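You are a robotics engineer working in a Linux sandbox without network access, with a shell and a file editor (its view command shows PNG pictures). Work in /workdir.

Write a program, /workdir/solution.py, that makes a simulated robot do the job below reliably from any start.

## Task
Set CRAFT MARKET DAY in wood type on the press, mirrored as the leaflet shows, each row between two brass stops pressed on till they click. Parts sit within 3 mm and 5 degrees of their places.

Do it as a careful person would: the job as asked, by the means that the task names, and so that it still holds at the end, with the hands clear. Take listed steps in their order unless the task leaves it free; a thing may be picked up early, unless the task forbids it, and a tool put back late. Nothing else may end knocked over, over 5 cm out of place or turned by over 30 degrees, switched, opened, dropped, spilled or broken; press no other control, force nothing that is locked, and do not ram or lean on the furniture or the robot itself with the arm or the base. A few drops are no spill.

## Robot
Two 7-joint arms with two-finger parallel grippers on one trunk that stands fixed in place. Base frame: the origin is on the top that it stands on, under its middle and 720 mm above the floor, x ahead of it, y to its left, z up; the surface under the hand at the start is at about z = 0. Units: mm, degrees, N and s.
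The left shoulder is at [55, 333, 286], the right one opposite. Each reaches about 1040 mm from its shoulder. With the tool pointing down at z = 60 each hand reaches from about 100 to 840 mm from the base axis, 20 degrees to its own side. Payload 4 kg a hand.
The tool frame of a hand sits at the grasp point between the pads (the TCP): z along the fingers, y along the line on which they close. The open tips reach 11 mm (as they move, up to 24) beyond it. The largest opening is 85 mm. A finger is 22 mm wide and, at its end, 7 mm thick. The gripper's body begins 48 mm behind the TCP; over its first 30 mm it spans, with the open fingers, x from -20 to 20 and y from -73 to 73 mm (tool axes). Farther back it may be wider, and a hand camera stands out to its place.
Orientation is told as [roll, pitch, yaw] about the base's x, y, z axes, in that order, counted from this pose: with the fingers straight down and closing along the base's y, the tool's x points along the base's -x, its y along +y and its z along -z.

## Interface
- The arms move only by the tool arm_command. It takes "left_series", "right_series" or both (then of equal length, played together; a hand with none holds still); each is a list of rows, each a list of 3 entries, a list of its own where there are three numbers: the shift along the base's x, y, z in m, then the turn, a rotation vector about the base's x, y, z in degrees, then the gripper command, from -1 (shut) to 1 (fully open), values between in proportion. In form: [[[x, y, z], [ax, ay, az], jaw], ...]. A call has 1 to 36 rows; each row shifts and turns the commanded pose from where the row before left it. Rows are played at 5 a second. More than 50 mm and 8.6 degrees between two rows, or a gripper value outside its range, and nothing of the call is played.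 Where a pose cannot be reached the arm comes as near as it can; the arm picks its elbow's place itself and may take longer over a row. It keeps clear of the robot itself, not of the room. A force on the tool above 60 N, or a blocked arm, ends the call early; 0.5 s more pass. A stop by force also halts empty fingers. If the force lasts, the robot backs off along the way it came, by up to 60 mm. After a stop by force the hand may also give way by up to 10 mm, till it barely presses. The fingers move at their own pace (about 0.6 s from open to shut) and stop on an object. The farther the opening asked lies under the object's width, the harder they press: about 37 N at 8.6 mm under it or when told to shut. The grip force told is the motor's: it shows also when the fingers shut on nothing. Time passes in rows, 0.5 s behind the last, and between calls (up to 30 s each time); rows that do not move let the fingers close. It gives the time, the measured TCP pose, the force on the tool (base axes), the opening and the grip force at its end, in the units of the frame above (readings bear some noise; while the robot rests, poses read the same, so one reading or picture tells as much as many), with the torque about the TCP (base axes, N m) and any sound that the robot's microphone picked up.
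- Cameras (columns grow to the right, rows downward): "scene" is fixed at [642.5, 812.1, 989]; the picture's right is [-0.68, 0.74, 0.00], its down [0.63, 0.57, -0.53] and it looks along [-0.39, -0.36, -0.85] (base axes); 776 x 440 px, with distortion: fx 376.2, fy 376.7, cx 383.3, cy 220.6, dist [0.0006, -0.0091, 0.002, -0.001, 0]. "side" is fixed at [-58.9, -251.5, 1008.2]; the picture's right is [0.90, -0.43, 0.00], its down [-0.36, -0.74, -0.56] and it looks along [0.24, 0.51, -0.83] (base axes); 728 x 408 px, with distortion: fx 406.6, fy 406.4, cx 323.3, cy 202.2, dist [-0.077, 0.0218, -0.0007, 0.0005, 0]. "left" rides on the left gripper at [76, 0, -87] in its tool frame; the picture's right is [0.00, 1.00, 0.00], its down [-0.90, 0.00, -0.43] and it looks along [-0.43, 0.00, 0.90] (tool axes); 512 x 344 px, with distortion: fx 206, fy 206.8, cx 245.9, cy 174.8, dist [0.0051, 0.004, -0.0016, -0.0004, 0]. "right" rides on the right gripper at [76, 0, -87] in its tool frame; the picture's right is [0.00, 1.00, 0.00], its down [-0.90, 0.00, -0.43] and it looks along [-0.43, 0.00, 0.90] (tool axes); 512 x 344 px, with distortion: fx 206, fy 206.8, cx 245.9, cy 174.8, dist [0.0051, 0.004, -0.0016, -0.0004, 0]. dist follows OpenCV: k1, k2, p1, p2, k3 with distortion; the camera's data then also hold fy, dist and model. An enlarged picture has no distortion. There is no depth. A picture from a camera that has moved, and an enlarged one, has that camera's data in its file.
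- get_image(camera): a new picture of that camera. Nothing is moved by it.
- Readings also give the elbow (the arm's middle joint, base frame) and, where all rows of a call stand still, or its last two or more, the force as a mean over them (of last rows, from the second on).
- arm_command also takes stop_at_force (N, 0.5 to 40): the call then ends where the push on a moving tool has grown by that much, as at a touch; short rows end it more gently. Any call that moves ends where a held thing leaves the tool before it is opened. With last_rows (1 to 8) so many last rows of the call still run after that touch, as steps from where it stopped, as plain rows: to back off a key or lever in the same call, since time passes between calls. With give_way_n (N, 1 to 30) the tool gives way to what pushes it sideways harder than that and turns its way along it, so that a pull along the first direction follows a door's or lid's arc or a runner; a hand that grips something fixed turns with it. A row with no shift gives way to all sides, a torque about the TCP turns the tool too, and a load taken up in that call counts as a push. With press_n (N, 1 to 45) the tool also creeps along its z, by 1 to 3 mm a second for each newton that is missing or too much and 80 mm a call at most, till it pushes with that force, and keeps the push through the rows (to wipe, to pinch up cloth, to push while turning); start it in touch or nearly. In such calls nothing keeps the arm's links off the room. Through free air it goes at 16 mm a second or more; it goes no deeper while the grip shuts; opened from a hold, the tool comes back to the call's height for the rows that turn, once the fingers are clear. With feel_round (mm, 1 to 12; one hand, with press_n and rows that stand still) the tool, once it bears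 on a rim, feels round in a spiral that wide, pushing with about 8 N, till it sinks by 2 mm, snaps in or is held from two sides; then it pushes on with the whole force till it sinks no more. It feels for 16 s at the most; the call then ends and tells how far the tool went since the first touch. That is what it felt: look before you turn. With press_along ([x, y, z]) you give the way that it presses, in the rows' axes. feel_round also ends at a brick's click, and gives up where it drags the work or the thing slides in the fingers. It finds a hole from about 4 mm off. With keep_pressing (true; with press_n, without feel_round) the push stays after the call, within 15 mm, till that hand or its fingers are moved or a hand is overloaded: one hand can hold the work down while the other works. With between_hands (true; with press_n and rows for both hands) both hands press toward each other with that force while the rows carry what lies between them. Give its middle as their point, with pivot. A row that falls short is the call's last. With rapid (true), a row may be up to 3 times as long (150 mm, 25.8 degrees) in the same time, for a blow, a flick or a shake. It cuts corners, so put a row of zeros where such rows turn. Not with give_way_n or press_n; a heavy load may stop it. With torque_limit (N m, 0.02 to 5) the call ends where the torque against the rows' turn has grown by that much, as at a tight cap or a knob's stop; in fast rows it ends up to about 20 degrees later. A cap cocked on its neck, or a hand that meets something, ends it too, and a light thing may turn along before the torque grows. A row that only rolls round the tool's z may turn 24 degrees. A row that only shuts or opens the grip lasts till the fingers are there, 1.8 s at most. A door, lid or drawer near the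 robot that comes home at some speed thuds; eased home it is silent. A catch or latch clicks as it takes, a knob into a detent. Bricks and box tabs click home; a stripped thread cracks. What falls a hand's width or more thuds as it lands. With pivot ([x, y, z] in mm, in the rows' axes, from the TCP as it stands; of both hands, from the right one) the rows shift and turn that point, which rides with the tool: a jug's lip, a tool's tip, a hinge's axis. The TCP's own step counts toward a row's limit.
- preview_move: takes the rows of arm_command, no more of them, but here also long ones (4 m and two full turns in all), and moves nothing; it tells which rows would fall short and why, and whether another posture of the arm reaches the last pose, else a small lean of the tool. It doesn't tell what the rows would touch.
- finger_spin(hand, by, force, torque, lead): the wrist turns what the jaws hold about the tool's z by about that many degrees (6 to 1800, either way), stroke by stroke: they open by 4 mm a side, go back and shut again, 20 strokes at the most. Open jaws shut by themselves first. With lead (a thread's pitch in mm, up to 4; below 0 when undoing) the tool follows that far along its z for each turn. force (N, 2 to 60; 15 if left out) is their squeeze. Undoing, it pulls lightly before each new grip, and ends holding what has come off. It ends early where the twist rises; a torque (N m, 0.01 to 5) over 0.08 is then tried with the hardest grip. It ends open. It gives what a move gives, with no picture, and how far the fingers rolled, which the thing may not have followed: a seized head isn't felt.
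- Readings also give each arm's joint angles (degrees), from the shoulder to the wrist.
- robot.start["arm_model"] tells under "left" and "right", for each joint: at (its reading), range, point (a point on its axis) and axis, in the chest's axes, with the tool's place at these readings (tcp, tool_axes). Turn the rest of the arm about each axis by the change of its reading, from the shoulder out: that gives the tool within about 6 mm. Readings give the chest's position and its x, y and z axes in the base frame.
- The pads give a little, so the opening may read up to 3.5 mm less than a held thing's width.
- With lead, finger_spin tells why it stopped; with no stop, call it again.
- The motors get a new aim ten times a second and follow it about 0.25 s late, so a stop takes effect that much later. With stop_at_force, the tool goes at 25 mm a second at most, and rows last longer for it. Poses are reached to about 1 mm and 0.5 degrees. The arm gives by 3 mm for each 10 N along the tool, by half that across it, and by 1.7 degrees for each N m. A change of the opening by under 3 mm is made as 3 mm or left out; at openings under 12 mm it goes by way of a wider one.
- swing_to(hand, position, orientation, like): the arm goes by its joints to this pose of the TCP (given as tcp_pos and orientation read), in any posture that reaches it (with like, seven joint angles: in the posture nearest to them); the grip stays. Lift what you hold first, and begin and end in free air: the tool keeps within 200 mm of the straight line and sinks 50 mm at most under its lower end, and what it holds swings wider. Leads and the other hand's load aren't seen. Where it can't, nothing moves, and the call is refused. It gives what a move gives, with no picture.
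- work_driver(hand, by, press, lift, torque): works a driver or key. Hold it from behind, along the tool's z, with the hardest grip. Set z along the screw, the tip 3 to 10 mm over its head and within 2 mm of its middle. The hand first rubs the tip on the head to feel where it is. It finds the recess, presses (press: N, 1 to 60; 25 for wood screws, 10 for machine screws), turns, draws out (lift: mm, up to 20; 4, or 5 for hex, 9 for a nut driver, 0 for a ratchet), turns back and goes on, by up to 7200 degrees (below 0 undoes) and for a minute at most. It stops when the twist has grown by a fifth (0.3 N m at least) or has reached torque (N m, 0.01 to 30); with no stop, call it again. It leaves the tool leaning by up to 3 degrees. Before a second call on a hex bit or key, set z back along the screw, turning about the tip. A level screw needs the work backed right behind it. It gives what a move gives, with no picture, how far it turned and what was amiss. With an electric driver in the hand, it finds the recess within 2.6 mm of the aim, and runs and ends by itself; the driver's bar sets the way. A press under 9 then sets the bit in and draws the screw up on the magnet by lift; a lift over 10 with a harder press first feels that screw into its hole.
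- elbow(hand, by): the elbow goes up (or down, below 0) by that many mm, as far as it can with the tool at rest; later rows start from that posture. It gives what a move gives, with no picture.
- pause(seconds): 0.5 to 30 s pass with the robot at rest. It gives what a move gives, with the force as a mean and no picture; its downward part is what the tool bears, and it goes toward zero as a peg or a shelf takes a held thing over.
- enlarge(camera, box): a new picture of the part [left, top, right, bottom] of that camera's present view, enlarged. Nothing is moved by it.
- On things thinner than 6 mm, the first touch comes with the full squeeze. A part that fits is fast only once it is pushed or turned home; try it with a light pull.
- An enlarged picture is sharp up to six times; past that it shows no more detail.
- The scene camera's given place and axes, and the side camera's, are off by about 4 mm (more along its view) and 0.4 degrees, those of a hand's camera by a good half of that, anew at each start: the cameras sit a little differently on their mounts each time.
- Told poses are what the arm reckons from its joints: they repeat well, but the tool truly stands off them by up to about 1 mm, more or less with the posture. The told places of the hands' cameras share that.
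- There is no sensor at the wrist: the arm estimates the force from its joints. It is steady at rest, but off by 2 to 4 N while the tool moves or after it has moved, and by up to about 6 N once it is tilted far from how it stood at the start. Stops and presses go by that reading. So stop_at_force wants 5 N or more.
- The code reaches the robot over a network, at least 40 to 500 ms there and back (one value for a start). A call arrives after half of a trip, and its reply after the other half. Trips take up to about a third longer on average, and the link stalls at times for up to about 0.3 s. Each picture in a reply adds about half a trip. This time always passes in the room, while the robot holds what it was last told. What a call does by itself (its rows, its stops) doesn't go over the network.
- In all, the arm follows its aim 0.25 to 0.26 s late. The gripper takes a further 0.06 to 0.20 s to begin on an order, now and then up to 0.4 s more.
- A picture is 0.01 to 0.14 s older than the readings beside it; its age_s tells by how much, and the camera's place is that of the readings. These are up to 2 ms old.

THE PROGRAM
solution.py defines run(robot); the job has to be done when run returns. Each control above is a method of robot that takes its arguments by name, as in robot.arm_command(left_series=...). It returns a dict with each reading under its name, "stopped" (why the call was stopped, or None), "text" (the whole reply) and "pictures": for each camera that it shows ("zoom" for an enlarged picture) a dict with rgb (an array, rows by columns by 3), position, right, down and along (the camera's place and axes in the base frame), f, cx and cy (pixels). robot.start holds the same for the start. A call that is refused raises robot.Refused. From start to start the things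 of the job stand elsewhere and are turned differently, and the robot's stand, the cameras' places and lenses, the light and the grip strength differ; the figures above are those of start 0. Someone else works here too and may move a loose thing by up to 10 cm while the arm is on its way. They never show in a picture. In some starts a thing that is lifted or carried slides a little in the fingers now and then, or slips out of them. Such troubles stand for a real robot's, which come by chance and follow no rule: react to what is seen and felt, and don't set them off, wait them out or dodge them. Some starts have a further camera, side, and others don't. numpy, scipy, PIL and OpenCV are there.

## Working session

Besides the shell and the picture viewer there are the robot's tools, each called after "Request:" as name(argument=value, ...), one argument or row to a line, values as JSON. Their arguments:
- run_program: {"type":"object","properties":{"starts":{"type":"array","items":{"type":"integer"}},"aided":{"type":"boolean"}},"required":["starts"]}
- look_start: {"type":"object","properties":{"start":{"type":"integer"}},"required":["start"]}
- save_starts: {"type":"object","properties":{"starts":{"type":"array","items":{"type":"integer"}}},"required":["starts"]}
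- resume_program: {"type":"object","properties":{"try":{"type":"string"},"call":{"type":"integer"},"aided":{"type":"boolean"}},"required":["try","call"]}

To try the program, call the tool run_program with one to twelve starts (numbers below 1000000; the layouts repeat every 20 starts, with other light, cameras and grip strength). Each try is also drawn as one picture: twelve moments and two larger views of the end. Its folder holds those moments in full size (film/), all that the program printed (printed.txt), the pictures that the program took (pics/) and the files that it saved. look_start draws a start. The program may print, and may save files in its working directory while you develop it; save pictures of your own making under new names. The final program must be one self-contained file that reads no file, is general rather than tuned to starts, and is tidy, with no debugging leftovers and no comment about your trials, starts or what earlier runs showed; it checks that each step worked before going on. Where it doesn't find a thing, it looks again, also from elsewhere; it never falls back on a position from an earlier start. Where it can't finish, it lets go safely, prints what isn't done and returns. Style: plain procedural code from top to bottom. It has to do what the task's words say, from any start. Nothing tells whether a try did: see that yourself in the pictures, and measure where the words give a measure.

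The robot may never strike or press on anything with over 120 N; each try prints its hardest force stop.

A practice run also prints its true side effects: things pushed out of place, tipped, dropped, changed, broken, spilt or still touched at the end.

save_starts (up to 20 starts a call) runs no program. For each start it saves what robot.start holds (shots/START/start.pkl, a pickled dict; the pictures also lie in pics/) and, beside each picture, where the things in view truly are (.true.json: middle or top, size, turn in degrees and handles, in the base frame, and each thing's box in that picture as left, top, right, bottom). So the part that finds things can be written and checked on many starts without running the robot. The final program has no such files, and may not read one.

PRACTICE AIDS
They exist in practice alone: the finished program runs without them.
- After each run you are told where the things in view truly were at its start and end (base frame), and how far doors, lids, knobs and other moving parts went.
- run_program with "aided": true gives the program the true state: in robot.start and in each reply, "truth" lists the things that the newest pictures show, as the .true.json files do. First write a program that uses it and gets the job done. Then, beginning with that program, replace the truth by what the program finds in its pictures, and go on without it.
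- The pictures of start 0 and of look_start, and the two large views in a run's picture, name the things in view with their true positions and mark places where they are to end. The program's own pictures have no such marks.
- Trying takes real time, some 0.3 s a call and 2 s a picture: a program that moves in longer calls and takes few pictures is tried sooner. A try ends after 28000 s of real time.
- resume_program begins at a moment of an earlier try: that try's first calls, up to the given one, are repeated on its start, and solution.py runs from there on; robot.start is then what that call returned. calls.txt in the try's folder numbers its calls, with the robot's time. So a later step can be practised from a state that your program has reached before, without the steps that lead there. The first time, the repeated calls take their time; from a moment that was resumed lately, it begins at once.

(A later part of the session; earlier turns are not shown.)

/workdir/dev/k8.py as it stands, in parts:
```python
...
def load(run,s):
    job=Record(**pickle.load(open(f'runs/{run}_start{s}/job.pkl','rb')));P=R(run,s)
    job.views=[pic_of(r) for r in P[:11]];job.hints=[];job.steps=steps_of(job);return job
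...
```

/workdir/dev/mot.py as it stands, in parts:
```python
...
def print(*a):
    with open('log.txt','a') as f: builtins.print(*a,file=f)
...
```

View /workdir/runs/047_start158/film.png

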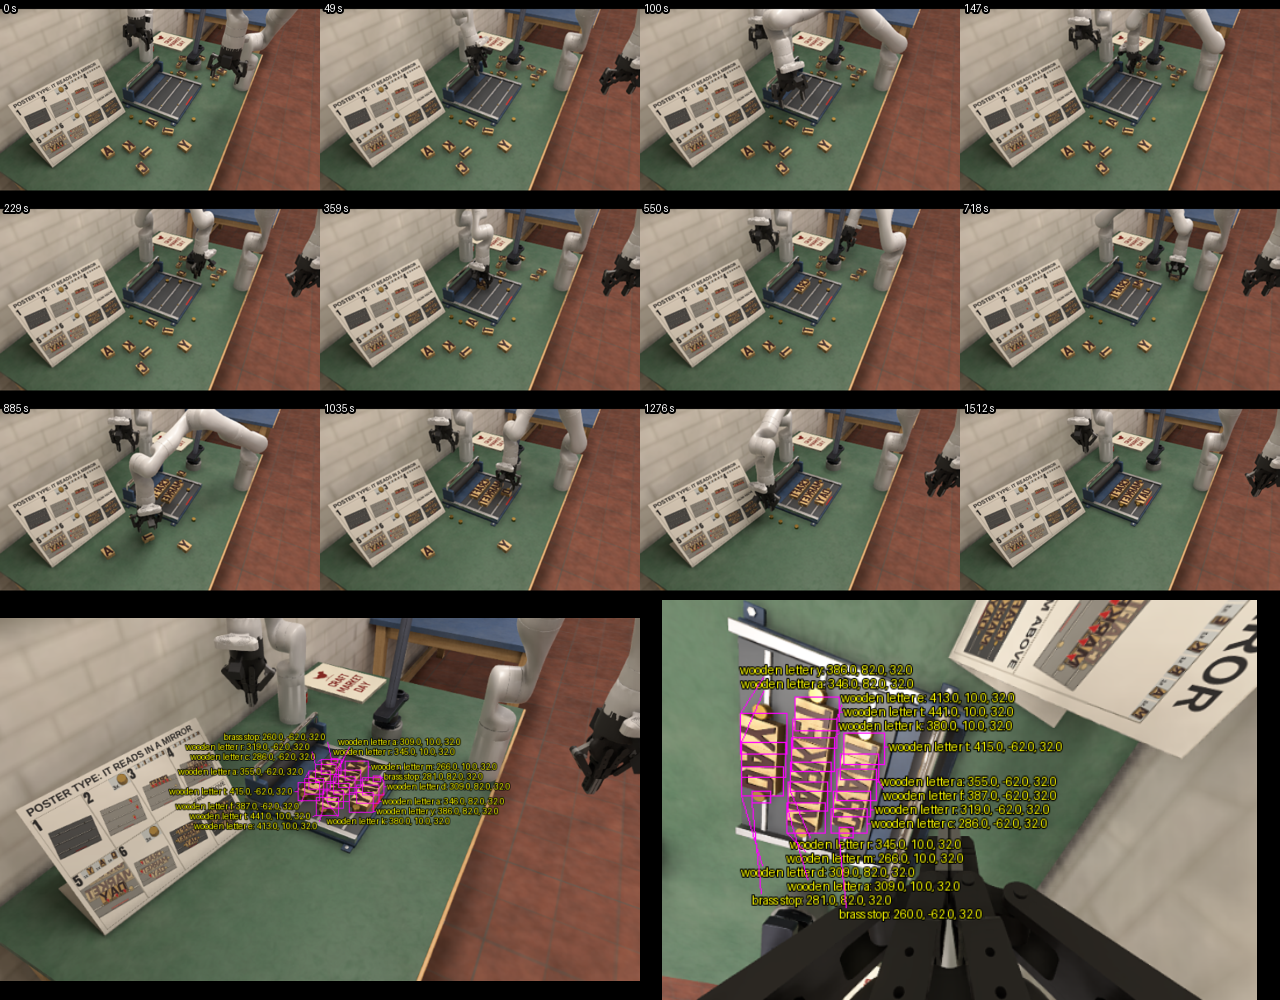

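Request:
run_program(
  starts=[148,149,150,152,154,155,157,159,176,178,161,166],
)

```text
start 148: the program ran to its end; ended at 1131 s after 771 calls; force stops 0; side effects: none; picture: runs/048_start148/film.png
truly, at the start (base frame, mm): wooden letter c middle [206.0, 774.0, 12.0], turned -117.0 degrees; wooden letter r middle [403.0, -110.0, 12.0], turned -82.0 degrees; wooden letter a middle [380.0, 693.0, 12.0], turned -108.0 degrees; wooden letter f middle [241.0, -137.0, 12.0], turned 21.0 degrees; wooden letter t middle [101.0, 688.0, 12.0], turned -115.0 degrees; wooden letter m middle [103.0, 111.0, 12.0], turned -96.0 degrees; wooden letter a middle [359.0, 827.0, 12.0], turned 69.0 degrees; wooden letter r middle [212.0, -28.0, 12.0], turned -114.0 degrees; wooden letter k middle [185.0, 653.0, 12.0], turned -69.0 degrees; wooden letter e middle [415.0, 6.0, 12.0], turned -126.0 degrees; wooden letter t middle [327.0, 625.0, 12.0], turned -99.0 degrees; wooden letter d middle [231.0, 56.0, 12.0], turned -90.0 degrees; wooden letter a middle [91.0, 188.0, 12.0], turned -102.0 degrees; wooden letter y middle [133.0, 583.0, 12.0], turned -75.0 degrees; brass stop middle [226.0, 121.0, 7.0], turned 157.0 degrees; brass stop middle [389.0, 105.0, 7.0], turned -64.0 degrees
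truly, at the end (base frame, mm): wooden letter c middle [362.0, 286.0, 32.0], turned -90.0 degrees; wooden letter r middle [362.0, 318.0, 32.0], turned -90.0 degrees; wooden letter a middle [218.0, 346.0, 32.0], turned -90.0 degrees; wooden letter f middle [362.0, 386.0, 32.0], turned -90.0 degrees; wooden letter t middle [290.0, 441.0, 32.0], turned -91.0 degrees; wooden letter m middle [290.0, 266.0, 32.0], turned -90.0 degrees; wooden letter a middle [362.0, 354.0, 32.0], turned -90.0 degrees; wooden letter r middle [290.0, 344.0, 32.0], turned -90.0 degrees; wooden letter k middle [290.0, 379.0, 32.0], turned -90.0 degrees; wooden letter e middle [290.0, 412.0, 32.0], turned -90.0 degrees; wooden letter t middle [362.0, 414.0, 32.0], turned -90.0 degrees; wooden letter d middle [218.0, 309.0, 32.0], turned -90.0 degrees; wooden letter a middle [290.0, 308.0, 32.0], turned -90.0 degrees; wooden letter y middle [218.0, 386.0, 32.0], turned -90.0 degrees; brass stop middle [290.0, 233.0, 32.0], turned -92.0 degrees; brass stop middle [362.0, 260.0, 32.0], turned -64.0 degrees

start 149: the program ran to its end; ended at 887 s after 689 calls; force stops 0; side effects: none; picture: runs/048_start149/film.png
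truly, at the start (base frame, mm): wooden letter c middle [194.0, 817.0, 12.0], turned -109.0 degrees; wooden letter r middle [402.0, -48.0, 12.0], turned -119.0 degrees; wooden letter a middle [393.0, 697.0, 12.0], turned -120.0 degrees; wooden letter f middle [164.0, -99.0, 12.0], turned -87.0 degrees; wooden letter t middle [176.0, 747.0, 12.0], turned -105.0 degrees; wooden letter m middle [174.0, -19.0, 12.0], turned -115.0 degrees; wooden letter a middle [280.0, 793.0, 12.0], turned -127.0 degrees; wooden letter r middle [293.0, -11.0, 12.0], turned -100.0 degrees; wooden letter k middle [282.0, 699.0, 12.0], turned -92.0 degrees; wooden letter e middle [469.0, 58.0, 12.0], turned -81.0 degrees; wooden letter t middle [209.0, 680.0, 12.0], turned -104.0 degrees; wooden letter d middle [243.0, 50.0, 12.0], turned -99.0 degrees; wooden letter a middle [75.0, 88.0, 12.0], turned 83.0 degrees; wooden letter y middle [135.0, 659.0, 12.0], turned -78.0 degrees; brass stop middle [139.0, 154.0, 7.0], turned 56.0 degrees; brass stop middle [282.0, 128.0, 7.0], turned -80.0 degrees
truly, at the end (base frame, mm): wooden letter c middle [362.0, 285.0, 32.0], turned -90.0 degrees; wooden letter r middle [362.0, 319.0, 32.0], turned -90.0 degrees; wooden letter a middle [362.0, 355.0, 32.0], turned -90.0 degrees; wooden letter f middle [362.0, 387.0, 32.0], turned -90.0 degrees; wooden letter t middle [290.0, 441.0, 32.0], turned -90.0 degrees; wooden letter m middle [290.0, 265.0, 32.0], turned -90.0 degrees; wooden letter a middle [218.0, 346.0, 32.0], turned -90.0 degrees; wooden letter r middle [290.0, 345.0, 32.0], turned -90.0 degrees; wooden letter k middle [290.0, 381.0, 32.0], turned -90.0 degrees; wooden letter e middle [290.0, 413.0, 32.0], turned -90.0 degrees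; wooden letter t middle [362.0, 414.0, 32.0], turned -90.0 degrees; wooden letter d middle [218.0, 309.0, 32.0], turned -90.0 degrees; wooden letter a middle [290.0, 308.0, 32.0], turned -90.0 degrees; wooden letter y middle [218.0, 386.0, 32.0], turned -90.0 degrees; brass stop middle [290.0, 233.0, 32.0], turned 11.0 degrees; brass stop middle [218.0, 281.0, 32.0], turned -170.0 degrees

start 150: the program ran to its end; ended at 1186 s after 951 calls; force stops 0; side effects: none; picture: runs/048_start150/film.png
truly, at the start (base frame, mm): wooden letter c middle [167.0, 772.0, 12.0], turned -84.0 degrees; wooden letter r middle [387.0, -86.0, 12.0], turned -102.0 degrees; wooden letter a middle [364.0, 723.0, 12.0], turned 53.0 degrees; wooden letter f middle [107.0, -114.0, 12.0], turned -114.0 degrees; wooden letter t middle [210.0, 671.0, 12.0], turned -62.0 degrees; wooden letter m middle [207.0, -15.0, 12.0], turned -115.0 degrees; wooden letter a middle [319.0, 796.0, 12.0], turned -106.0 degrees; wooden letter r middle [307.0, -38.0, 12.0], turned -93.0 degrees; wooden letter k middle [284.0, 692.0, 12.0], turned -90.0 degrees; wooden letter e middle [445.0, 43.0, 12.0], turned -120.0 degrees; wooden letter t middle [364.0, 655.0, 12.0], turned -106.0 degrees; wooden letter d middle [177.0, 61.0, 12.0], turned -96.0 degrees; wooden letter a middle [93.0, 107.0, 12.0], turned 61.0 degrees; wooden letter y middle [83.0, 630.0, 12.0], turned -115.0 degrees; brass stop middle [231.0, 123.0, 7.0], turned -115.0 degrees; brass stop middle [299.0, 142.0, 7.0], turned -85.0 degrees
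truly, at the end (base frame, mm): wooden letter c middle [362.0, 285.0, 32.0], turned -90.0 degrees; wooden letter r middle [362.0, 317.0, 32.0], turned -90.0 degrees; wooden letter a middle [362.0, 353.0, 32.0], turned -90.0 degrees; wooden letter f middle [362.0, 385.0, 32.0], turned -90.0 degrees; wooden letter t middle [362.0, 413.0, 32.0], turned -90.0 degrees; wooden letter m middle [290.0, 266.0, 32.0], turned -90.0 degrees; wooden letter a middle [218.0, 346.0, 32.0], turned -90.0 degrees; wooden letter r middle [290.0, 344.0, 32.0], turned -90.0 degrees; wooden letter k middle [290.0, 380.0, 32.0], turned -90.0 degrees; wooden letter e middle [290.0, 412.0, 32.0], turned -90.0 degrees; wooden letter t middle [290.0, 442.0, 32.0], turned -90.0 degrees; wooden letter d middle [218.0, 309.0, 32.0], turned -90.0 degrees; wooden letter a middle [290.0, 308.0, 32.0], turned -90.0 degrees; wooden letter y middle [218.0, 386.0, 32.0], turned -90.0 degrees; brass stop middle [218.0, 281.0, 32.0], turned -101.0 degrees; brass stop middle [290.0, 233.0, 32.0], turned -129.0 degrees

start 152: the program ran to its end; ended at 934 s after 735 calls; force stops 0; side effects: none; picture: runs/048_start152/film.png
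truly, at the start (base frame, mm): wooden letter c middle [51.0, 714.0, 12.0], turned -93.0 degrees; wooden letter r middle [363.0, -145.0, 12.0], turned -77.0 degrees; wooden letter a middle [370.0, 573.0, 12.0], turned -8.0 degrees; wooden letter f middle [197.0, -190.0, 12.0], turned -77.0 degrees; wooden letter t middle [134.0, 635.0, 12.0], turned -90.0 degrees; wooden letter m middle [100.0, -59.0, 12.0], turned 64.0 degrees; wooden letter a middle [296.0, 729.0, 12.0], turned 79.0 degrees; wooden letter r middle [227.0, -87.0, 12.0], turned -74.0 degrees; wooden letter k middle [270.0, 645.0, 12.0], turned -101.0 degrees; wooden letter e middle [319.0, -38.0, 12.0], turned -76.0 degrees; wooden letter t middle [240.0, 586.0, 12.0], turned -87.0 degrees; wooden letter d middle [200.0, -17.0, 12.0], turned -87.0 degrees; wooden letter a middle [160.0, 62.0, 12.0], turned -87.0 degrees; wooden letter y middle [48.0, 573.0, 12.0], turned -116.0 degrees; brass stop middle [75.0, 93.0, 7.0], turned -128.0 degrees; brass stop middle [223.0, 76.0, 7.0], turned -54.0 degrees
truly, at the end (base frame, mm): wooden letter c middle [312.0, 235.0, 32.0], turned -89.0 degrees; wooden letter r middle [312.0, 267.0, 32.0], turned -89.0 degrees; wooden letter a middle [240.0, 258.0, 32.0], turned -90.0 degrees; wooden letter f middle [312.0, 338.0, 32.0], turned -90.0 degrees; wooden letter t middle [240.0, 392.0, 32.0], turned -90.0 degrees; wooden letter m middle [240.0, 216.0, 32.0], turned -90.0 degrees; wooden letter a middle [168.0, 296.0, 32.0], turned -90.0 degrees; wooden letter r middle [240.0, 296.0, 32.0], turned -90.0 degrees; wooden letter k middle [240.0, 331.0, 32.0], turned -90.0 degrees; wooden letter e middle [240.0, 364.0, 32.0], turned -90.0 degrees; wooden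 letter t middle [312.0, 365.0, 32.0], turned -90.0 degrees; wooden letter d middle [168.0, 259.0, 32.0], turned -90.0 degrees; wooden letter a middle [312.0, 303.0, 32.0], turned -89.0 degrees; wooden letter y middle [168.0, 336.0, 32.0], turned -90.0 degrees; brass stop middle [168.0, 231.0, 32.0], turned -173.0 degrees; brass stop middle [240.0, 183.0, 32.0], turned -114.0 degrees

start 154: the program ran to its end; ended at 968 s after 689 calls; force stops 0; side effects: none; picture: runs/048_start154/film.png
truly, at the start (base frame, mm): wooden letter c middle [280.0, 709.0, 12.0], turned -63.0 degrees; wooden letter r middle [275.0, -137.0, 12.0], turned -64.0 degrees; wooden letter a middle [360.0, 711.0, 12.0], turned -65.0 degrees; wooden letter f middle [129.0, -70.0, 12.0], turned -87.0 degrees; wooden letter t middle [133.0, 707.0, 12.0], turned -177.0 degrees; wooden letter m middle [122.0, 37.0, 12.0], turned -96.0 degrees; wooden letter a middle [380.0, 781.0, 12.0], turned 85.0 degrees; wooden letter r middle [272.0, 3.0, 12.0], turned -104.0 degrees; wooden letter k middle [211.0, 638.0, 12.0], turned -100.0 degrees; wooden letter e middle [426.0, 3.0, 12.0], turned -90.0 degrees; wooden letter t middle [282.0, 631.0, 12.0], turned -96.0 degrees; wooden letter d middle [248.0, 63.0, 12.0], turned -91.0 degrees; wooden letter a middle [94.0, 151.0, 12.0], turned -99.0 degrees; wooden letter y middle [76.0, 606.0, 12.0], turned -84.0 degrees; brass stop middle [203.0, 118.0, 7.0], turned -58.0 degrees; brass stop middle [295.0, 122.0, 7.0], turned -101.0 degrees
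truly, at the end (base frame, mm): wooden letter c middle [362.0, 285.0, 32.0], turned -90.0 degrees; wooden letter r middle [290.0, 344.0, 32.0], turned -90.0 degrees; wooden letter a middle [362.0, 354.0, 32.0], turned -90.0 degrees; wooden letter f middle [362.0, 386.0, 32.0], turned -90.0 degrees; wooden letter t middle [362.0, 413.0, 32.0], turned -90.0 degrees; wooden letter m middle [290.0, 266.0, 32.0], turned -90.0 degrees; wooden letter a middle [218.0, 346.0, 32.0], turned -90.0 degrees; wooden letter r middle [362.0, 318.0, 32.0], turned -90.0 degrees; wooden letter k middle [290.0, 381.0, 32.0], turned -90.0 degrees; wooden letter e middle [290.0, 414.0, 32.0], turned -90.0 degrees; wooden letter t middle [290.0, 442.0, 32.0], turned -90.0 degrees; wooden letter d middle [218.0, 309.0, 32.0], turned -90.0 degrees; wooden letter a middle [290.0, 308.0, 32.0], turned -90.0 degrees; wooden letter y middle [218.0, 386.0, 32.0], turned -90.0 degrees; brass stop middle [218.0, 281.0, 32.0], turned -58.0 degrees; brass stop middle [362.0, 260.0, 32.0], turned -56.0 degrees

start 155: the program ran to its end; ended at 1117 s after 694 calls; force stops 0; side effects: none; picture: runs/048_start155/film.png
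truly, at the start (base frame, mm): wooden letter c middle [60.0, 689.0, 12.0], turned 97.0 degrees; wooden letter r middle [312.0, -182.0, 12.0], turned -52.0 degrees; wooden letter a middle [357.0, 601.0, 12.0], turned -49.0 degrees; wooden letter f middle [88.0, -175.0, 12.0], turned -97.0 degrees; wooden letter t middle [23.0, 590.0, 12.0], turned 164.0 degrees; wooden letter m middle [116.0, -81.0, 12.0], turned -86.0 degrees; wooden letter a middle [366.0, 690.0, 12.0], turned -64.0 degrees; wooden letter r middle [253.0, -110.0, 12.0], turned -107.0 degrees; wooden letter k middle [242.0, 669.0, 12.0], turned -79.0 degrees; wooden letter e middle [339.0, -31.0, 12.0], turned -62.0 degrees; wooden letter t middle [239.0, 580.0, 12.0], turned -98.0 degrees; wooden letter d middle [253.0, 9.0, 12.0], turned -174.0 degrees; wooden letter a middle [128.0, -4.0, 12.0], turned -66.0 degrees; wooden letter y middle [152.0, 592.0, 12.0], turned -84.0 degrees; brass stop middle [79.0, 117.0, 7.0], turned -58.0 degrees; brass stop middle [239.0, 70.0, 7.0], turned -88.0 degrees
truly, at the end (base frame, mm): wooden letter c middle [312.0, 235.0, 32.0], turned -90.0 degrees; wooden letter r middle [312.0, 268.0, 32.0], turned -90.0 degrees; wooden letter a middle [312.0, 304.0, 32.0], turned -90.0 degrees; wooden letter f middle [312.0, 336.0, 32.0], turned -90.0 degrees; wooden letter t middle [240.0, 391.0, 32.0], turned -90.0 degrees; wooden letter m middle [240.0, 215.0, 32.0], turned -90.0 degrees; wooden letter a middle [240.0, 258.0, 32.0], turned -90.0 degrees; wooden letter r middle [240.0, 294.0, 32.0], turned -90.0 degrees; wooden letter k middle [240.0, 329.0, 32.0], turned -90.0 degrees; wooden letter e middle [240.0, 363.0, 32.0], turned -90.0 degrees; wooden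 letter t middle [312.0, 363.0, 32.0], turned -90.0 degrees; wooden letter d middle [168.0, 259.0, 32.0], turned -90.0 degrees; wooden letter a middle [168.0, 296.0, 32.0], turned -90.0 degrees; wooden letter y middle [168.0, 336.0, 32.0], turned -90.0 degrees; brass stop middle [168.0, 231.0, 32.0], turned -72.0 degrees; brass stop middle [240.0, 183.0, 32.0], turned -57.0 degrees

start 157: the program ran to its end; ended at 1260 s after 825 calls; force stops 0; side effects: none; picture: runs/048_start157/film.png
truly, at the start (base frame, mm): wooden letter c middle [64.0, 747.0, 12.0], turned -76.0 degrees; wooden letter r middle [261.0, -133.0, 12.0], turned 59.0 degrees; wooden letter a middle [344.0, 633.0, 12.0], turned -106.0 degrees; wooden letter f middle [150.0, -145.0, 12.0], turned -89.0 degrees; wooden letter t middle [60.0, 552.0, 12.0], turned -85.0 degrees; wooden letter m middle [79.0, -93.0, 12.0], turned -86.0 degrees; wooden letter a middle [296.0, 738.0, 12.0], turned -94.0 degrees; wooden letter r middle [178.0, -75.0, 12.0], turned -101.0 degrees; wooden letter k middle [158.0, 575.0, 12.0], turned 144.0 degrees; wooden letter e middle [436.0, 78.0, 12.0], turned -102.0 degrees; wooden letter t middle [249.0, 609.0, 12.0], turned -82.0 degrees; wooden letter d middle [206.0, 9.0, 12.0], turned -55.0 degrees; wooden letter a middle [124.0, 21.0, 12.0], turned -75.0 degrees; wooden letter y middle [79.0, 611.0, 12.0], turned -71.0 degrees; brass stop middle [135.0, 76.0, 7.0], turned 81.0 degrees; brass stop middle [340.0, 83.0, 7.0], turned -92.0 degrees
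truly, at the end (base frame, mm): wooden letter c middle [312.0, 236.0, 32.0], turned -90.0 degrees; wooden letter r middle [312.0, 268.0, 32.0], turned -90.0 degrees; wooden letter a middle [168.0, 296.0, 32.0], turned -90.0 degrees; wooden letter f middle [312.0, 336.0, 32.0], turned -90.0 degrees; wooden letter t middle [240.0, 392.0, 32.0], turned -90.0 degrees; wooden letter m middle [240.0, 216.0, 32.0], turned -90.0 degrees; wooden letter a middle [312.0, 304.0, 32.0], turned -90.0 degrees; wooden letter r middle [240.0, 296.0, 32.0], turned -90.0 degrees; wooden letter k middle [240.0, 331.0, 32.0], turned -90.0 degrees; wooden letter e middle [240.0, 364.0, 32.0], turned -90.0 degrees; wooden letter t middle [312.0, 364.0, 32.0], turned -90.0 degrees; wooden letter d middle [168.0, 259.0, 32.0], turned -90.0 degrees; wooden letter a middle [240.0, 259.0, 32.0], turned -90.0 degrees; wooden letter y middle [168.0, 336.0, 32.0], turned -90.0 degrees; brass stop middle [240.0, 183.0, 32.0], turned 125.0 degrees; brass stop middle [168.0, 231.0, 32.0], turned 143.0 degrees

start 159: the program ran to its end; ended at 1476 s after 1038 calls; force stops 0; side effects: none; picture: runs/048_start159/film.png
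truly, at the start (base frame, mm): wooden letter c middle [128.0, 743.0, 12.0], turned -180.0 degrees; wooden letter r middle [320.0, -93.0, 12.0], turned -98.0 degrees; wooden letter a middle [376.0, 668.0, 12.0], turned -14.0 degrees; wooden letter f middle [329.0, -37.0, 12.0], turned -104.0 degrees; wooden letter t middle [287.0, 730.0, 12.0], turned -74.0 degrees; wooden letter m middle [88.0, -23.0, 12.0], turned 163.0 degrees; wooden letter a middle [313.0, 817.0, 12.0], turned -159.0 degrees; wooden letter r middle [211.0, -30.0, 12.0], turned -45.0 degrees; wooden letter k middle [181.0, 644.0, 12.0], turned -104.0 degrees; wooden letter e middle [450.0, 3.0, 12.0], turned -103.0 degrees; wooden letter t middle [261.0, 650.0, 12.0], turned -75.0 degrees; wooden letter d middle [188.0, 95.0, 12.0], turned -102.0 degrees; wooden letter a middle [101.0, 180.0, 12.0], turned -83.0 degrees; wooden letter y middle [82.0, 528.0, 12.0], turned -102.0 degrees; brass stop middle [131.0, 261.0, 7.0], turned -40.0 degrees; brass stop middle [405.0, 111.0, 7.0], turned -82.0 degrees
truly, at the end (base frame, mm): wooden letter c middle [362.0, 285.0, 32.0], turned -90.0 degrees; wooden letter r middle [290.0, 345.0, 32.0], turned -90.0 degrees; wooden letter a middle [362.0, 354.0, 32.0], turned -90.0 degrees; wooden letter f middle [362.0, 387.0, 32.0], turned -90.0 degrees; wooden letter t middle [290.0, 441.0, 32.0], turned -91.0 degrees; wooden letter m middle [290.0, 266.0, 32.0], turned -90.0 degrees; wooden letter a middle [218.0, 346.0, 32.0], turned -90.0 degrees; wooden letter r middle [362.0, 317.0, 32.0], turned -90.0 degrees; wooden letter k middle [290.0, 381.0, 32.0], turned -91.0 degrees; wooden letter e middle [290.0, 413.0, 32.0], turned -90.0 degrees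; wooden letter t middle [362.0, 414.0, 32.0], turned -90.0 degrees; wooden letter d middle [218.0, 309.0, 32.0], turned -90.0 degrees; wooden letter a middle [290.0, 309.0, 32.0], turned -90.0 degrees; wooden letter y middle [218.0, 386.0, 32.0], turned -90.0 degrees; brass stop middle [290.0, 233.0, 32.0], turned 80.0 degrees; brass stop middle [218.0, 281.0, 32.0], turned -165.0 degrees

start 176: the program ran to its end; ended at 1064 s after 877 calls; force stops 0; side effects: none; picture: runs/048_start176/film.png
truly, at the start (base frame, mm): wooden letter c middle [686.0, 187.0, 12.0], turned 170.0 degrees; wooden letter r middle [-122.0, -30.0, 12.0], turned -143.0 degrees; wooden letter a middle [655.0, -56.0, 12.0], turned -121.0 degrees; wooden letter f middle [-84.0, 136.0, 12.0], turned 178.0 degrees; wooden letter t middle [777.0, 17.0, 12.0], turned -171.0 degrees; wooden letter m middle [88.0, 155.0, 12.0], turned 171.0 degrees; wooden letter a middle [816.0, -68.0, 12.0], turned -177.0 degrees; wooden letter r middle [-12.0, 120.0, 12.0], turned -157.0 degrees; wooden letter k middle [739.0, -68.0, 12.0], turned 48.0 degrees; wooden letter e middle [78.0, -185.0, 12.0], turned 168.0 degrees; wooden letter t middle [669.0, 78.0, 12.0], turned -175.0 degrees; wooden letter d middle [96.0, -5.0, 12.0], turned 138.0 degrees; wooden letter a middle [71.0, 80.0, 12.0], turned -51.0 degrees; wooden letter y middle [593.0, 199.0, 12.0], turned 179.0 degrees; brass stop middle [166.0, 167.0, 7.0], turned -164.0 degrees; brass stop middle [150.0, 51.0, 7.0], turned 180.0 degrees
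truly, at the end (base frame, mm): wooden letter c middle [286.0, -62.0, 32.0], turned 180.0 degrees; wooden letter r middle [345.0, 10.0, 32.0], turned -180.0 degrees; wooden letter a middle [356.0, -62.0, 32.0], turned -180.0 degrees; wooden letter f middle [388.0, -62.0, 32.0], turned -180.0 degrees; wooden letter t middle [442.0, 10.0, 32.0], turned 180.0 degrees; wooden letter m middle [266.0, 10.0, 32.0], turned -180.0 degrees; wooden letter a middle [347.0, 82.0, 32.0], turned -180.0 degrees; wooden letter r middle [318.0, -62.0, 32.0], turned -180.0 degrees; wooden letter k middle [380.0, 10.0, 32.0], turned -180.0 degrees; wooden letter e middle [414.0, 10.0, 32.0], turned 180.0 degrees; wooden letter t middle [415.0, -62.0, 32.0], turned -180.0 degrees; wooden letter d middle [309.0, 82.0, 32.0], turned -180.0 degrees; wooden letter a middle [309.0, 10.0, 32.0], turned -180.0 degrees; wooden letter y middle [388.0, 82.0, 32.0], turned 179.0 degrees; brass stop middle [281.0, 82.0, 32.0], turned 76.0 degrees; brass stop middle [233.0, 10.0, 32.0], turned 165.0 degrees

start 178: the program ran to its end; ended at 954 s after 740 calls; force stops 0; side effects: none; picture: runs/048_start178/film.png
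truly, at the start (base frame, mm): wooden letter c middle [817.0, 112.0, 12.0], turned 161.0 degrees; wooden letter r middle [-55.0, -101.0, 12.0], turned -163.0 degrees; wooden letter a middle [582.0, 19.0, 12.0], turned 176.0 degrees; wooden letter f middle [-123.0, 12.0, 12.0], turned 163.0 degrees; wooden letter t middle [745.0, 83.0, 12.0], turned -105.0 degrees; wooden letter m middle [-20.0, 187.0, 12.0], turned 166.0 degrees; wooden letter a middle [821.0, -61.0, 12.0], turned 161.0 degrees; wooden letter r middle [-33.0, 112.0, 12.0], turned 164.0 degrees; wooden letter k middle [753.0, 1.0, 12.0], turned 165.0 degrees; wooden letter e middle [40.0, -87.0, 12.0], turned 93.0 degrees; wooden letter t middle [593.0, 113.0, 12.0], turned -163.0 degrees; wooden letter d middle [126.0, -29.0, 12.0], turned 171.0 degrees; wooden letter a middle [62.0, 167.0, 12.0], turned -172.0 degrees; wooden letter y middle [633.0, 215.0, 12.0], turned 166.0 degrees; brass stop middle [138.0, 184.0, 7.0], turned 143.0 degrees; brass stop middle [140.0, -91.0, 7.0], turned -153.0 degrees
truly, at the end (base frame, mm): wooden letter c middle [286.0, -62.0, 32.0], turned -180.0 degrees; wooden letter r middle [344.0, 10.0, 32.0], turned 179.0 degrees; wooden letter a middle [354.0, -62.0, 32.0], turned 180.0 degrees; wooden letter f middle [386.0, -62.0, 32.0], turned 180.0 degrees; wooden letter t middle [442.0, 10.0, 32.0], turned 180.0 degrees; wooden letter m middle [266.0, 10.0, 32.0], turned 180.0 degrees; wooden letter a middle [346.0, 82.0, 32.0], turned -180.0 degrees; wooden letter r middle [318.0, -62.0, 32.0], turned 180.0 degrees; wooden letter k middle [379.0, 10.0, 32.0], turned 179.0 degrees; wooden letter e middle [411.0, 10.0, 32.0], turned 179.0 degrees; wooden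 letter t middle [414.0, -62.0, 32.0], turned -180.0 degrees; wooden letter d middle [309.0, 82.0, 32.0], turned -180.0 degrees; wooden letter a middle [308.0, 10.0, 32.0], turned 180.0 degrees; wooden letter y middle [386.0, 82.0, 32.0], turned 180.0 degrees; brass stop middle [418.0, 82.0, 32.0], turned -34.0 degrees; brass stop middle [260.0, -62.0, 32.0], turned -48.0 degrees

start 161: the program ran to its end; ended at 1208 s after 904 calls; force stops 0; side effects: none; picture: runs/048_start161/film.png
truly, at the start (base frame, mm): wooden letter c middle [31.0, 657.0, 12.0], turned -109.0 degrees; wooden letter r middle [241.0, -167.0, 12.0], turned -57.0 degrees; wooden letter a middle [309.0, 669.0, 12.0], turned -62.0 degrees; wooden letter f middle [115.0, -161.0, 12.0], turned -93.0 degrees; wooden letter t middle [31.0, 565.0, 12.0], turned -101.0 degrees; wooden letter m middle [72.0, -93.0, 12.0], turned -65.0 degrees; wooden letter a middle [326.0, 753.0, 12.0], turned -90.0 degrees; wooden letter r middle [297.0, -90.0, 12.0], turned 156.0 degrees; wooden letter k middle [230.0, 693.0, 12.0], turned -70.0 degrees; wooden letter e middle [446.0, 66.0, 12.0], turned -129.0 degrees; wooden letter t middle [312.0, 589.0, 12.0], turned -127.0 degrees; wooden letter d middle [214.0, -9.0, 12.0], turned -83.0 degrees; wooden letter a middle [107.0, 38.0, 12.0], turned -97.0 degrees; wooden letter y middle [131.0, 607.0, 12.0], turned -85.0 degrees; brass stop middle [179.0, 82.0, 7.0], turned -104.0 degrees; brass stop middle [226.0, 93.0, 7.0], turned -93.0 degrees
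truly, at the end (base frame, mm): wooden letter c middle [312.0, 236.0, 32.0], turned -90.0 degrees; wooden letter r middle [240.0, 296.0, 32.0], turned -90.0 degrees; wooden letter a middle [312.0, 304.0, 32.0], turned -90.0 degrees; wooden letter f middle [312.0, 336.0, 32.0], turned -90.0 degrees; wooden letter t middle [240.0, 391.0, 32.0], turned -90.0 degrees; wooden letter m middle [240.0, 216.0, 32.0], turned -90.0 degrees; wooden letter a middle [168.0, 296.0, 32.0], turned -90.0 degrees; wooden letter r middle [312.0, 268.0, 32.0], turned -90.0 degrees; wooden letter k middle [240.0, 331.0, 32.0], turned -90.0 degrees; wooden letter e middle [240.0, 363.0, 32.0], turned -90.0 degrees; wooden letter t middle [312.0, 365.0, 32.0], turned -90.0 degrees; wooden letter d middle [168.0, 259.0, 32.0], turned -90.0 degrees; wooden letter a middle [240.0, 260.0, 32.0], turned -90.0 degrees; wooden letter y middle [168.0, 336.0, 32.0], turned -90.0 degrees; brass stop middle [168.0, 231.0, 32.0], turned -104.0 degrees; brass stop middle [240.0, 183.0, 32.0], turned -123.0 degrees

start 166: the program ran to its end; ended at 796 s after 682 calls; force stops 0; side effects: none; picture: runs/048_start166/film.png
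truly, at the start (base frame, mm): wooden letter c middle [184.0, 102.0, 12.0], turned -78.0 degrees; wooden letter r middle [333.0, -832.0, 12.0], turned -90.0 degrees; wooden letter a middle [361.0, -16.0, 12.0], turned -67.0 degrees; wooden letter f middle [200.0, -856.0, 12.0], turned -106.0 degrees; wooden letter t middle [241.0, 5.0, 12.0], turned -109.0 degrees; wooden letter m middle [124.0, -716.0, 12.0], turned -63.0 degrees; wooden letter a middle [291.0, 135.0, 12.0], turned -87.0 degrees; wooden letter r middle [243.0, -736.0, 12.0], turned -117.0 degrees; wooden letter k middle [213.0, -52.0, 12.0], turned -89.0 degrees; wooden letter e middle [319.0, -655.0, 12.0], turned -103.0 degrees; wooden letter t middle [325.0, -130.0, 12.0], turned -80.0 degrees; wooden letter d middle [391.0, -603.0, 12.0], turned -95.0 degrees; wooden letter a middle [110.0, -617.0, 12.0], turned -97.0 degrees; wooden letter y middle [101.0, -192.0, 12.0], turned -60.0 degrees; brass stop middle [121.0, -565.0, 7.0], turned -105.0 degrees; brass stop middle [225.0, -582.0, 7.0], turned -78.0 degrees
truly, at the end (base frame, mm): wooden letter c middle [362.0, -414.0, 32.0], turned -90.0 degrees; wooden letter r middle [290.0, -355.0, 32.0], turned -90.0 degrees; wooden letter a middle [362.0, -346.0, 32.0], turned -90.0 degrees; wooden letter f middle [362.0, -314.0, 32.0], turned -89.0 degrees; wooden letter t middle [290.0, -259.0, 32.0], turned -90.0 degrees; wooden letter m middle [290.0, -434.0, 32.0], turned -90.0 degrees; wooden letter a middle [218.0, -354.0, 32.0], turned -90.0 degrees; wooden letter r middle [362.0, -382.0, 32.0], turned -90.0 degrees; wooden letter k middle [290.0, -320.0, 32.0], turned -90.0 degrees; wooden letter e middle [290.0, -287.0, 32.0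], turned -90.0 degrees; wooden letter t middle [362.0, -287.0, 32.0], turned -89.0 degrees; wooden letter d middle [218.0, -391.0, 32.0], turned -90.0 degrees; wooden letter a middle [290.0, -392.0, 32.0], turned -90.0 degrees; wooden letter y middle [218.0, -314.0, 32.0], turned -90.0 degrees; brass stop middle [218.0, -281.0, 32.0], turned 136.0 degrees; brass stop middle [290.0, -467.0, 32.0], turned -49.0 degrees
```

```bash
cd /workdir && for s in 148 149 150 152 154 155 157 159 176 178 161 166; do echo "== $s printed: $(wc -c < runs/048_start$s/printed.txt) slips $(grep -c SLIP runs/048_start$s/log.txt) warn $(grep -c -E 'WARNING|Traceback' runs/048_start$s/log.txt) snaps $(grep -c snap runs/048_start$s/log.txt) takeback $(grep -c take_back runs/048_start$s/log.txt) swing $(grep -c '!swing' runs/048_start$s/log.txt) doubt $(grep -c '! doubt' runs/048_start$s/log.txt) stray $(grep -c '!stray' runs/048_start$s/log.txt) seatfail $(grep -c -E '! seat_' runs/048_start$s/log.txt)"; done; ls start0/pics shots | head -40; python3 - <<'E'
import json,glob
f=sorted(glob.glob('/workdir/shots/0/**/*.true.json',recursive=True));print(f)
d=json.load(open(f[0]));print(json.dumps(d)[:1500])
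E
```

```text
== 148 printed: 0 slips 1 warn 0 snaps 6 takeback 0 swing 0 doubt 1 stray 0 seatfail 0
== 149 printed: 0 slips 0 warn 0 snaps 6 takeback 0 swing 0 doubt 0 stray 0 seatfail 0
== 150 printed: 0 slips 2 warn 1 snaps 6 takeback 0 swing 0 doubt 0 stray 7 seatfail 0
== 152 printed: 0 slips 1 warn 0 snaps 6 takeback 0 swing 0 doubt 1 stray 0 seatfail 0
== 154 printed: 0 slips 0 warn 0 snaps 6 takeback 0 swing 0 doubt 0 stray 0 seatfail 0
== 155 printed: 0 slips 0 warn 0 snaps 6 takeback 0 swing 0 doubt 0 stray 0 seatfail 0
== 157 printed: 0 slips 2 warn 1 snaps 6 takeback 0 swing 0 doubt 0 stray 1 seatfail 0
== 159 printed: 0 slips 4 warn 0 snaps 6 takeback 1 swing 0 doubt 2 stray 4 seatfail 0
== 176 printed: 0 slips 0 warn 0 snaps 6 takeback 0 swing 0 doubt 0 stray 0 seatfail 0
== 178 printed: 0 slips 0 warn 0 snaps 6 takeback 0 swing 1 doubt 0 stray 0 seatfail 0
== 161 printed: 0 slips 4 warn 0 snaps 6 takeback 0 swing 0 doubt 0 stray 3 seatfail 0
== 166 printed: 0 slips 0 warn 0 snaps 6 takeback 0 swing 0 doubt 0 stray 0 seatfail 0
shots:
0
1
10
11
12
121
13
14
15
16
17
18
19
2
3
4
5
6
7
73
78
8
87
9
91

start0/pics:
000_left.json
000_left.png
000_right.json
000_right.png
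000_scene.json
000_scene.png
000_side.json
000_side.png
['/workdir/shots/0/pics/000_left.true.json', '/workdir/shots/0/pics/000_right.true.json', '/workdir/shots/0/pics/000_scene.true.json', '/workdir/shots/0/pics/000_side.true.json']
{"time_s": 0.0, "things": [{"name": "wooden letter c", "centre": [113.0, 768.0, 12.0], "size": [31.0, 51.0, 23.0], "yaw": -91.0, "tilt": 0, "foot_top_z": [0.0, 23.0], "box": [228, 42, 248, 80]}, {"name": "wooden letter r", "centre": [326.0, -112.0, 12.0], "size": [33.0, 51.0, 23.0], "yaw": 138.0, "tilt": 0, "foot_top_z": [0.0, 23.0]}, {"name": "wooden letter a", "centre": [372.0, 698.0, 12.0], "size": [39.0, 51.0, 23.0], "yaw": -90.0, "tilt": 0, "foot_top_z": [0.0, 23.0], "box": [196, 186, 217, 212]}, {"name": "wooden letter f", "centre": [232.0, -120.0, 12.0], "size": [25.0, 51.0, 23.0], "yaw": -146.0, "tilt": 0, "foot_top_z": [0.0, 23.0]}, {"name": "wooden letter t", "centre": [231.0, 716.0, 12.0], "size": [29.0, 51.0, 23.0], "yaw": -67.0, "tilt": 0, "foot_top_z": [0.0, 23.0], "box": [196, 117, 224, 151]}, {"name": "wooden letter m", "centre": [186.0, -16.0, 12.0], "size": [46.0, 51.0, 23.0], "yaw": -87.0, "tilt": 0, "foot_top_z": [0.0, 23.0]}, {"name": "wooden letter a", "centre": [293.0, 801.0, 12.0], "size": [39.0, 51.0, 23.0], "yaw": -82.0, "tilt": 0, "foot_top_z": [0.0, 23.0], "box": [244, 151, 267, 181]}, {"name": "wooden letter r", "centre": [303.0, -41.0, 12.0], "size": [33.0, 51.0, 23.0], "yaw": -77.0, "tilt": 0, "foot_top_z": [0.0, 23.0]}, {"name": "wooden letter k", "centre": [215.0, 644.0, 12.0], "size": [37.0, 51.0, 23.0], "yaw": 3.0, "tilt": 0, "foot_top_z": [0.0, 23.0], "box": [152, 114, 188, 138]}, {"name": "wooden letter e", "centre": [477.0, 111.0, 12.0], 
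```

View /workdir/start0/pics/000_right.png

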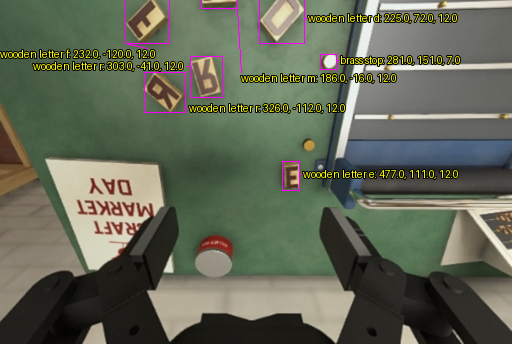

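```bash
cd /workdir && grep -h -E 'WARNING|Traceback' runs/048_start15[07]/log.txt | cut -c1-250; echo; grep -E '!' runs/048_start150/log.txt | grep -v -E 'preview|  play|  travel|carry|free_hand|deliver' | cut -c1-180 | head -40; echo;  grep -E '!' runs/048_start159/log.txt | grep -v -E 'preview|  play|  travel|carry|free_hand|deliver' | cut -c1-180 | head -50
```

```text
[ 857.0  763 p101] ! WARNING Gimbal lock detected. Setting third angle to zero since it is not possible to un solution.py 2348 ['g', '_resc', '_plan', 'coords_of']
[ 287.1  200 p26] ! WARNING Gimbal lock detected. Setting third angle to zero since it is not possible to un solution.py 2348 ['g', '_resc', '_plan', 'coords_of']

[ 237.1  194 p30] ! slid [-1.82 -0.56  0.    0.39 -0.21  0.17] in hand [-4.37 -0.99 13.81 -1.09  7.34  0.69]
[ 377.7  333 p48] ! play SLIP ('A', array([ 95., -52.,  88.,  40.,  10.,   0.]), 0.0, 0.0)
[ 395.2  345 p49] ! examine [108. -72.]
[ 414.3  363 p52] !match_any ['A'] [122. -72.  22.] [49, 50, 51] ('A', array([218. , 238.9,  36. ]), 0, 0.95)
[ 414.3  363 p52] !stray A [110. -72.  25.  -0.   0.  52.] lean 0 low 24.6
[ 414.3  363 p52] !plan relay A right 2.12 39 [  0.   0.  27. -90.   0.   0.] [110. -72.  52. -38.  -0.  -0.] [240.   0.  30. -30.   0.   0.]
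[ 638.8  568 p80] !plan relay A left 3.62 50.8 [ 2.  0. 26.  0. 10.  0.] [-444.   28.   26.  -16.   10.    0.] [242.  -1.  26. -30.  10.   0.]
[ 801.9  710 p95] ! play SLIP ('stop', array([-111.,   75.,   87.,    2.,    0.,    0.]), 0.0, 0.0)
[ 808.5  714 p96] ! examine [-158.  114.]
[ 826.1  728 p99] !match_any ['stop'] [-152.  114.   22.] [96, 97, 98] ('stop', array([401.2, 504.8,  37.3]), 175, 0.88)
[ 826.1  731 p99] !stray stop [-155.  111.   44.   22. -173.    1.] lean 175 low 29.5
[ 826.1  731 p99] !plan relay stop left 15.4 20 [ 15.   0. -15. 180.  35. 180.] [-167.  104.   60.   29.  -30.    1.] [-259.   29.   28. -150.   55.    0.]
[ 857.0  763 p101] !stray stop [-253.   46.   10. -111.  -29. -111.] lean 90 low 0.1
[ 857.0  763 p101] ! WARNING Gimbal lock detected. Setting third angle to zero since it is not possible to un solution.py 2348 ['g', '_resc', '_plan', 'coords_of']
[ 857.0  763 p101] !plan relay stop left 11.08 20 [-20.   0.   7.   0. -90.   0.] [-247.   49.   30.   30.    0.    0.] [-320.   80.   33.   30.    0.    0.]
[ 894.2  798 p103] !stray stop [-325.   78.   10.  -24.   88.   24.] lean 90 low 0.3
[ 894.2  798 p103] !plan relay stop left 10.99 20 [-20.   0.   7.   0. -90.   0.] [-319.   81.   31.   31.    0.    0.] [-240.   40.   33.   30.    0.    0.]
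[ 930.5  833 p105] !stray stop [-250.   45.   10.  -23.   88.   23.] lean 90 low 0.1
[ 930.5  833 p105] !plan relay stop left 11.08 20 [-20.   0.   7.   0. -90.   0.] [-244.   49.   30.   30.    0.    0.] [-320.   80.   33.   30.    0.    0.]
[ 968.0  868 p107] !stray stop [-324.   77.   10.  -23.   88.   23.] lean 90 low 0.2
[ 968.0  868 p107] !plan relay stop left 10.99 20 [-20.   0.   7.   0. -90.   0.] [-318.   80.   30.   30.    0.   -0.] [-240.   40.   33.   30.    0.    0.]
[1004.8  902 p109] !stray stop [-244.   37.   10.  -23.   88.   23.] lean 90 low 0.2
[1004.8  902 p109] !plan relay stop left 6.35 20 [-17.   0.  24.   0. -45.   0.] [-223.   49.   27.   29.   45.    0.] [-255.  111.   27.   30.  -45.    0.]

[ 121.4   91 p13] ! examine [  92. -160.]
[ 231.0  169 p24] ! play SLIP ('stop', array([238., 116.,  88.,  60.,   0.,   0.]), 0.0, 0.0)
[ 316.7  225 p30] ! doubt C
[ 321.4  231 p32] ! picked False 58.5 [-0.  0.  0.  0.  0.  0.]
[ 618.5  516 p67] ! slid [-1.85 -0.66  0.    0.43  0.15  0.43] in hand [ 1.1  -0.37  4.19 -0.11 -1.49  0.09]
[ 655.8  550 p71] ! slid [-0.77 -0.66  0.    0.08  0.15  0.13] in hand [-4.48 -0.23  8.41  0.52  6.04  0.03]
[ 732.5  620 p80] !plan relay A left 3.65 50.8 [ 0.  0. 25.  0.  0.  0.] [-467.   21.   25.  -69.    0.   -0.] [240. 120.  25. -60.   0.   0.]
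[ 803.6  683 p85] !plan relay Y left 3.56 50.8 [ -4.   0.  27.   0. -20.   0.] [-183. -209.   27.  -12.  -20.   -0.] [238.   3.  27. -60. -20.   0.]
[ 932.9  789 p96] ! play SLIP ('stop', array([-94.,  72.,  88.,   0.,   0.,  -0.]), 0.0, 0.0)
[ 959.0  808 p100] ! take_back the left stop of CRAFT
[ 959.0  808 p100] ! doubt stop
[ 972.8  818 p102] ! examine [-102.   40.]
[ 990.5  832 p105] !match_any ['stop'] [-106.   40.   22.] [102, 103, 104] ('stop', array([328.3, 452.9,  26.6]), 176, 0.82)
[ 990.5  834 p105] !stray stop [-104.   38.   34.   49. -170.    5.] lean 176 low 18.9
[ 990.5  834 p105] !plan relay stop left 24.18 20 [  8.   0. -17. 180.   5. 180.] [-109.   44.   50.  -43.   -6.   -4.] [233.  44.  34. -30.  -5.  -0.]
[1012.9  858 p106] !stray stop [240.  40.  14.  47. 174.  -0.] lean 180 low 0.0
[1012.9  858 p106] !plan relay stop right 14.98 20 [ 15.   0. -15. 180.  35. 180.] [240.  55.  29. -90. -35.   0.] [ 309.   21.   28. -120.   55.   -0.]
[1035.7  876 p107] ! play SLIP ('stop', array([240.,  54.,  85., -90., -35.,  -0.]), 0.0, 0.0)
[1037.4  876 p107] ! lay_down False
[1202.7 1028 p123] ! play SLIP ('stop', array([135.,  25.,  90., -67.,  20.,   0.]), 0.0, 0.0)
[1229.4 1052 p125] !stray stop [ 358.   88.   14.   -0. -180.    0.] lean 180 low -0.0
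[1229.4 1052 p125] !plan relay stop right 14.89 20 [ 15.   0. -15. 180.  35. 180.] [345.  80.  28.  30. -35.   0.] [299.  91.  28.  30.  55.  -0.]
[1282.5 1091 p127] !stray stop [290.  84.  10.  24. -88.  24.] lean 90 low -0.2
[1282.5 1091 p127] !plan relay stop right 5.42 20 [-19.   0.  26.   0. -45.   0.] [ 268.   70.   28. -149.   45.    0.] [ 296.  169.   29. -150.  -45.    0.]
```

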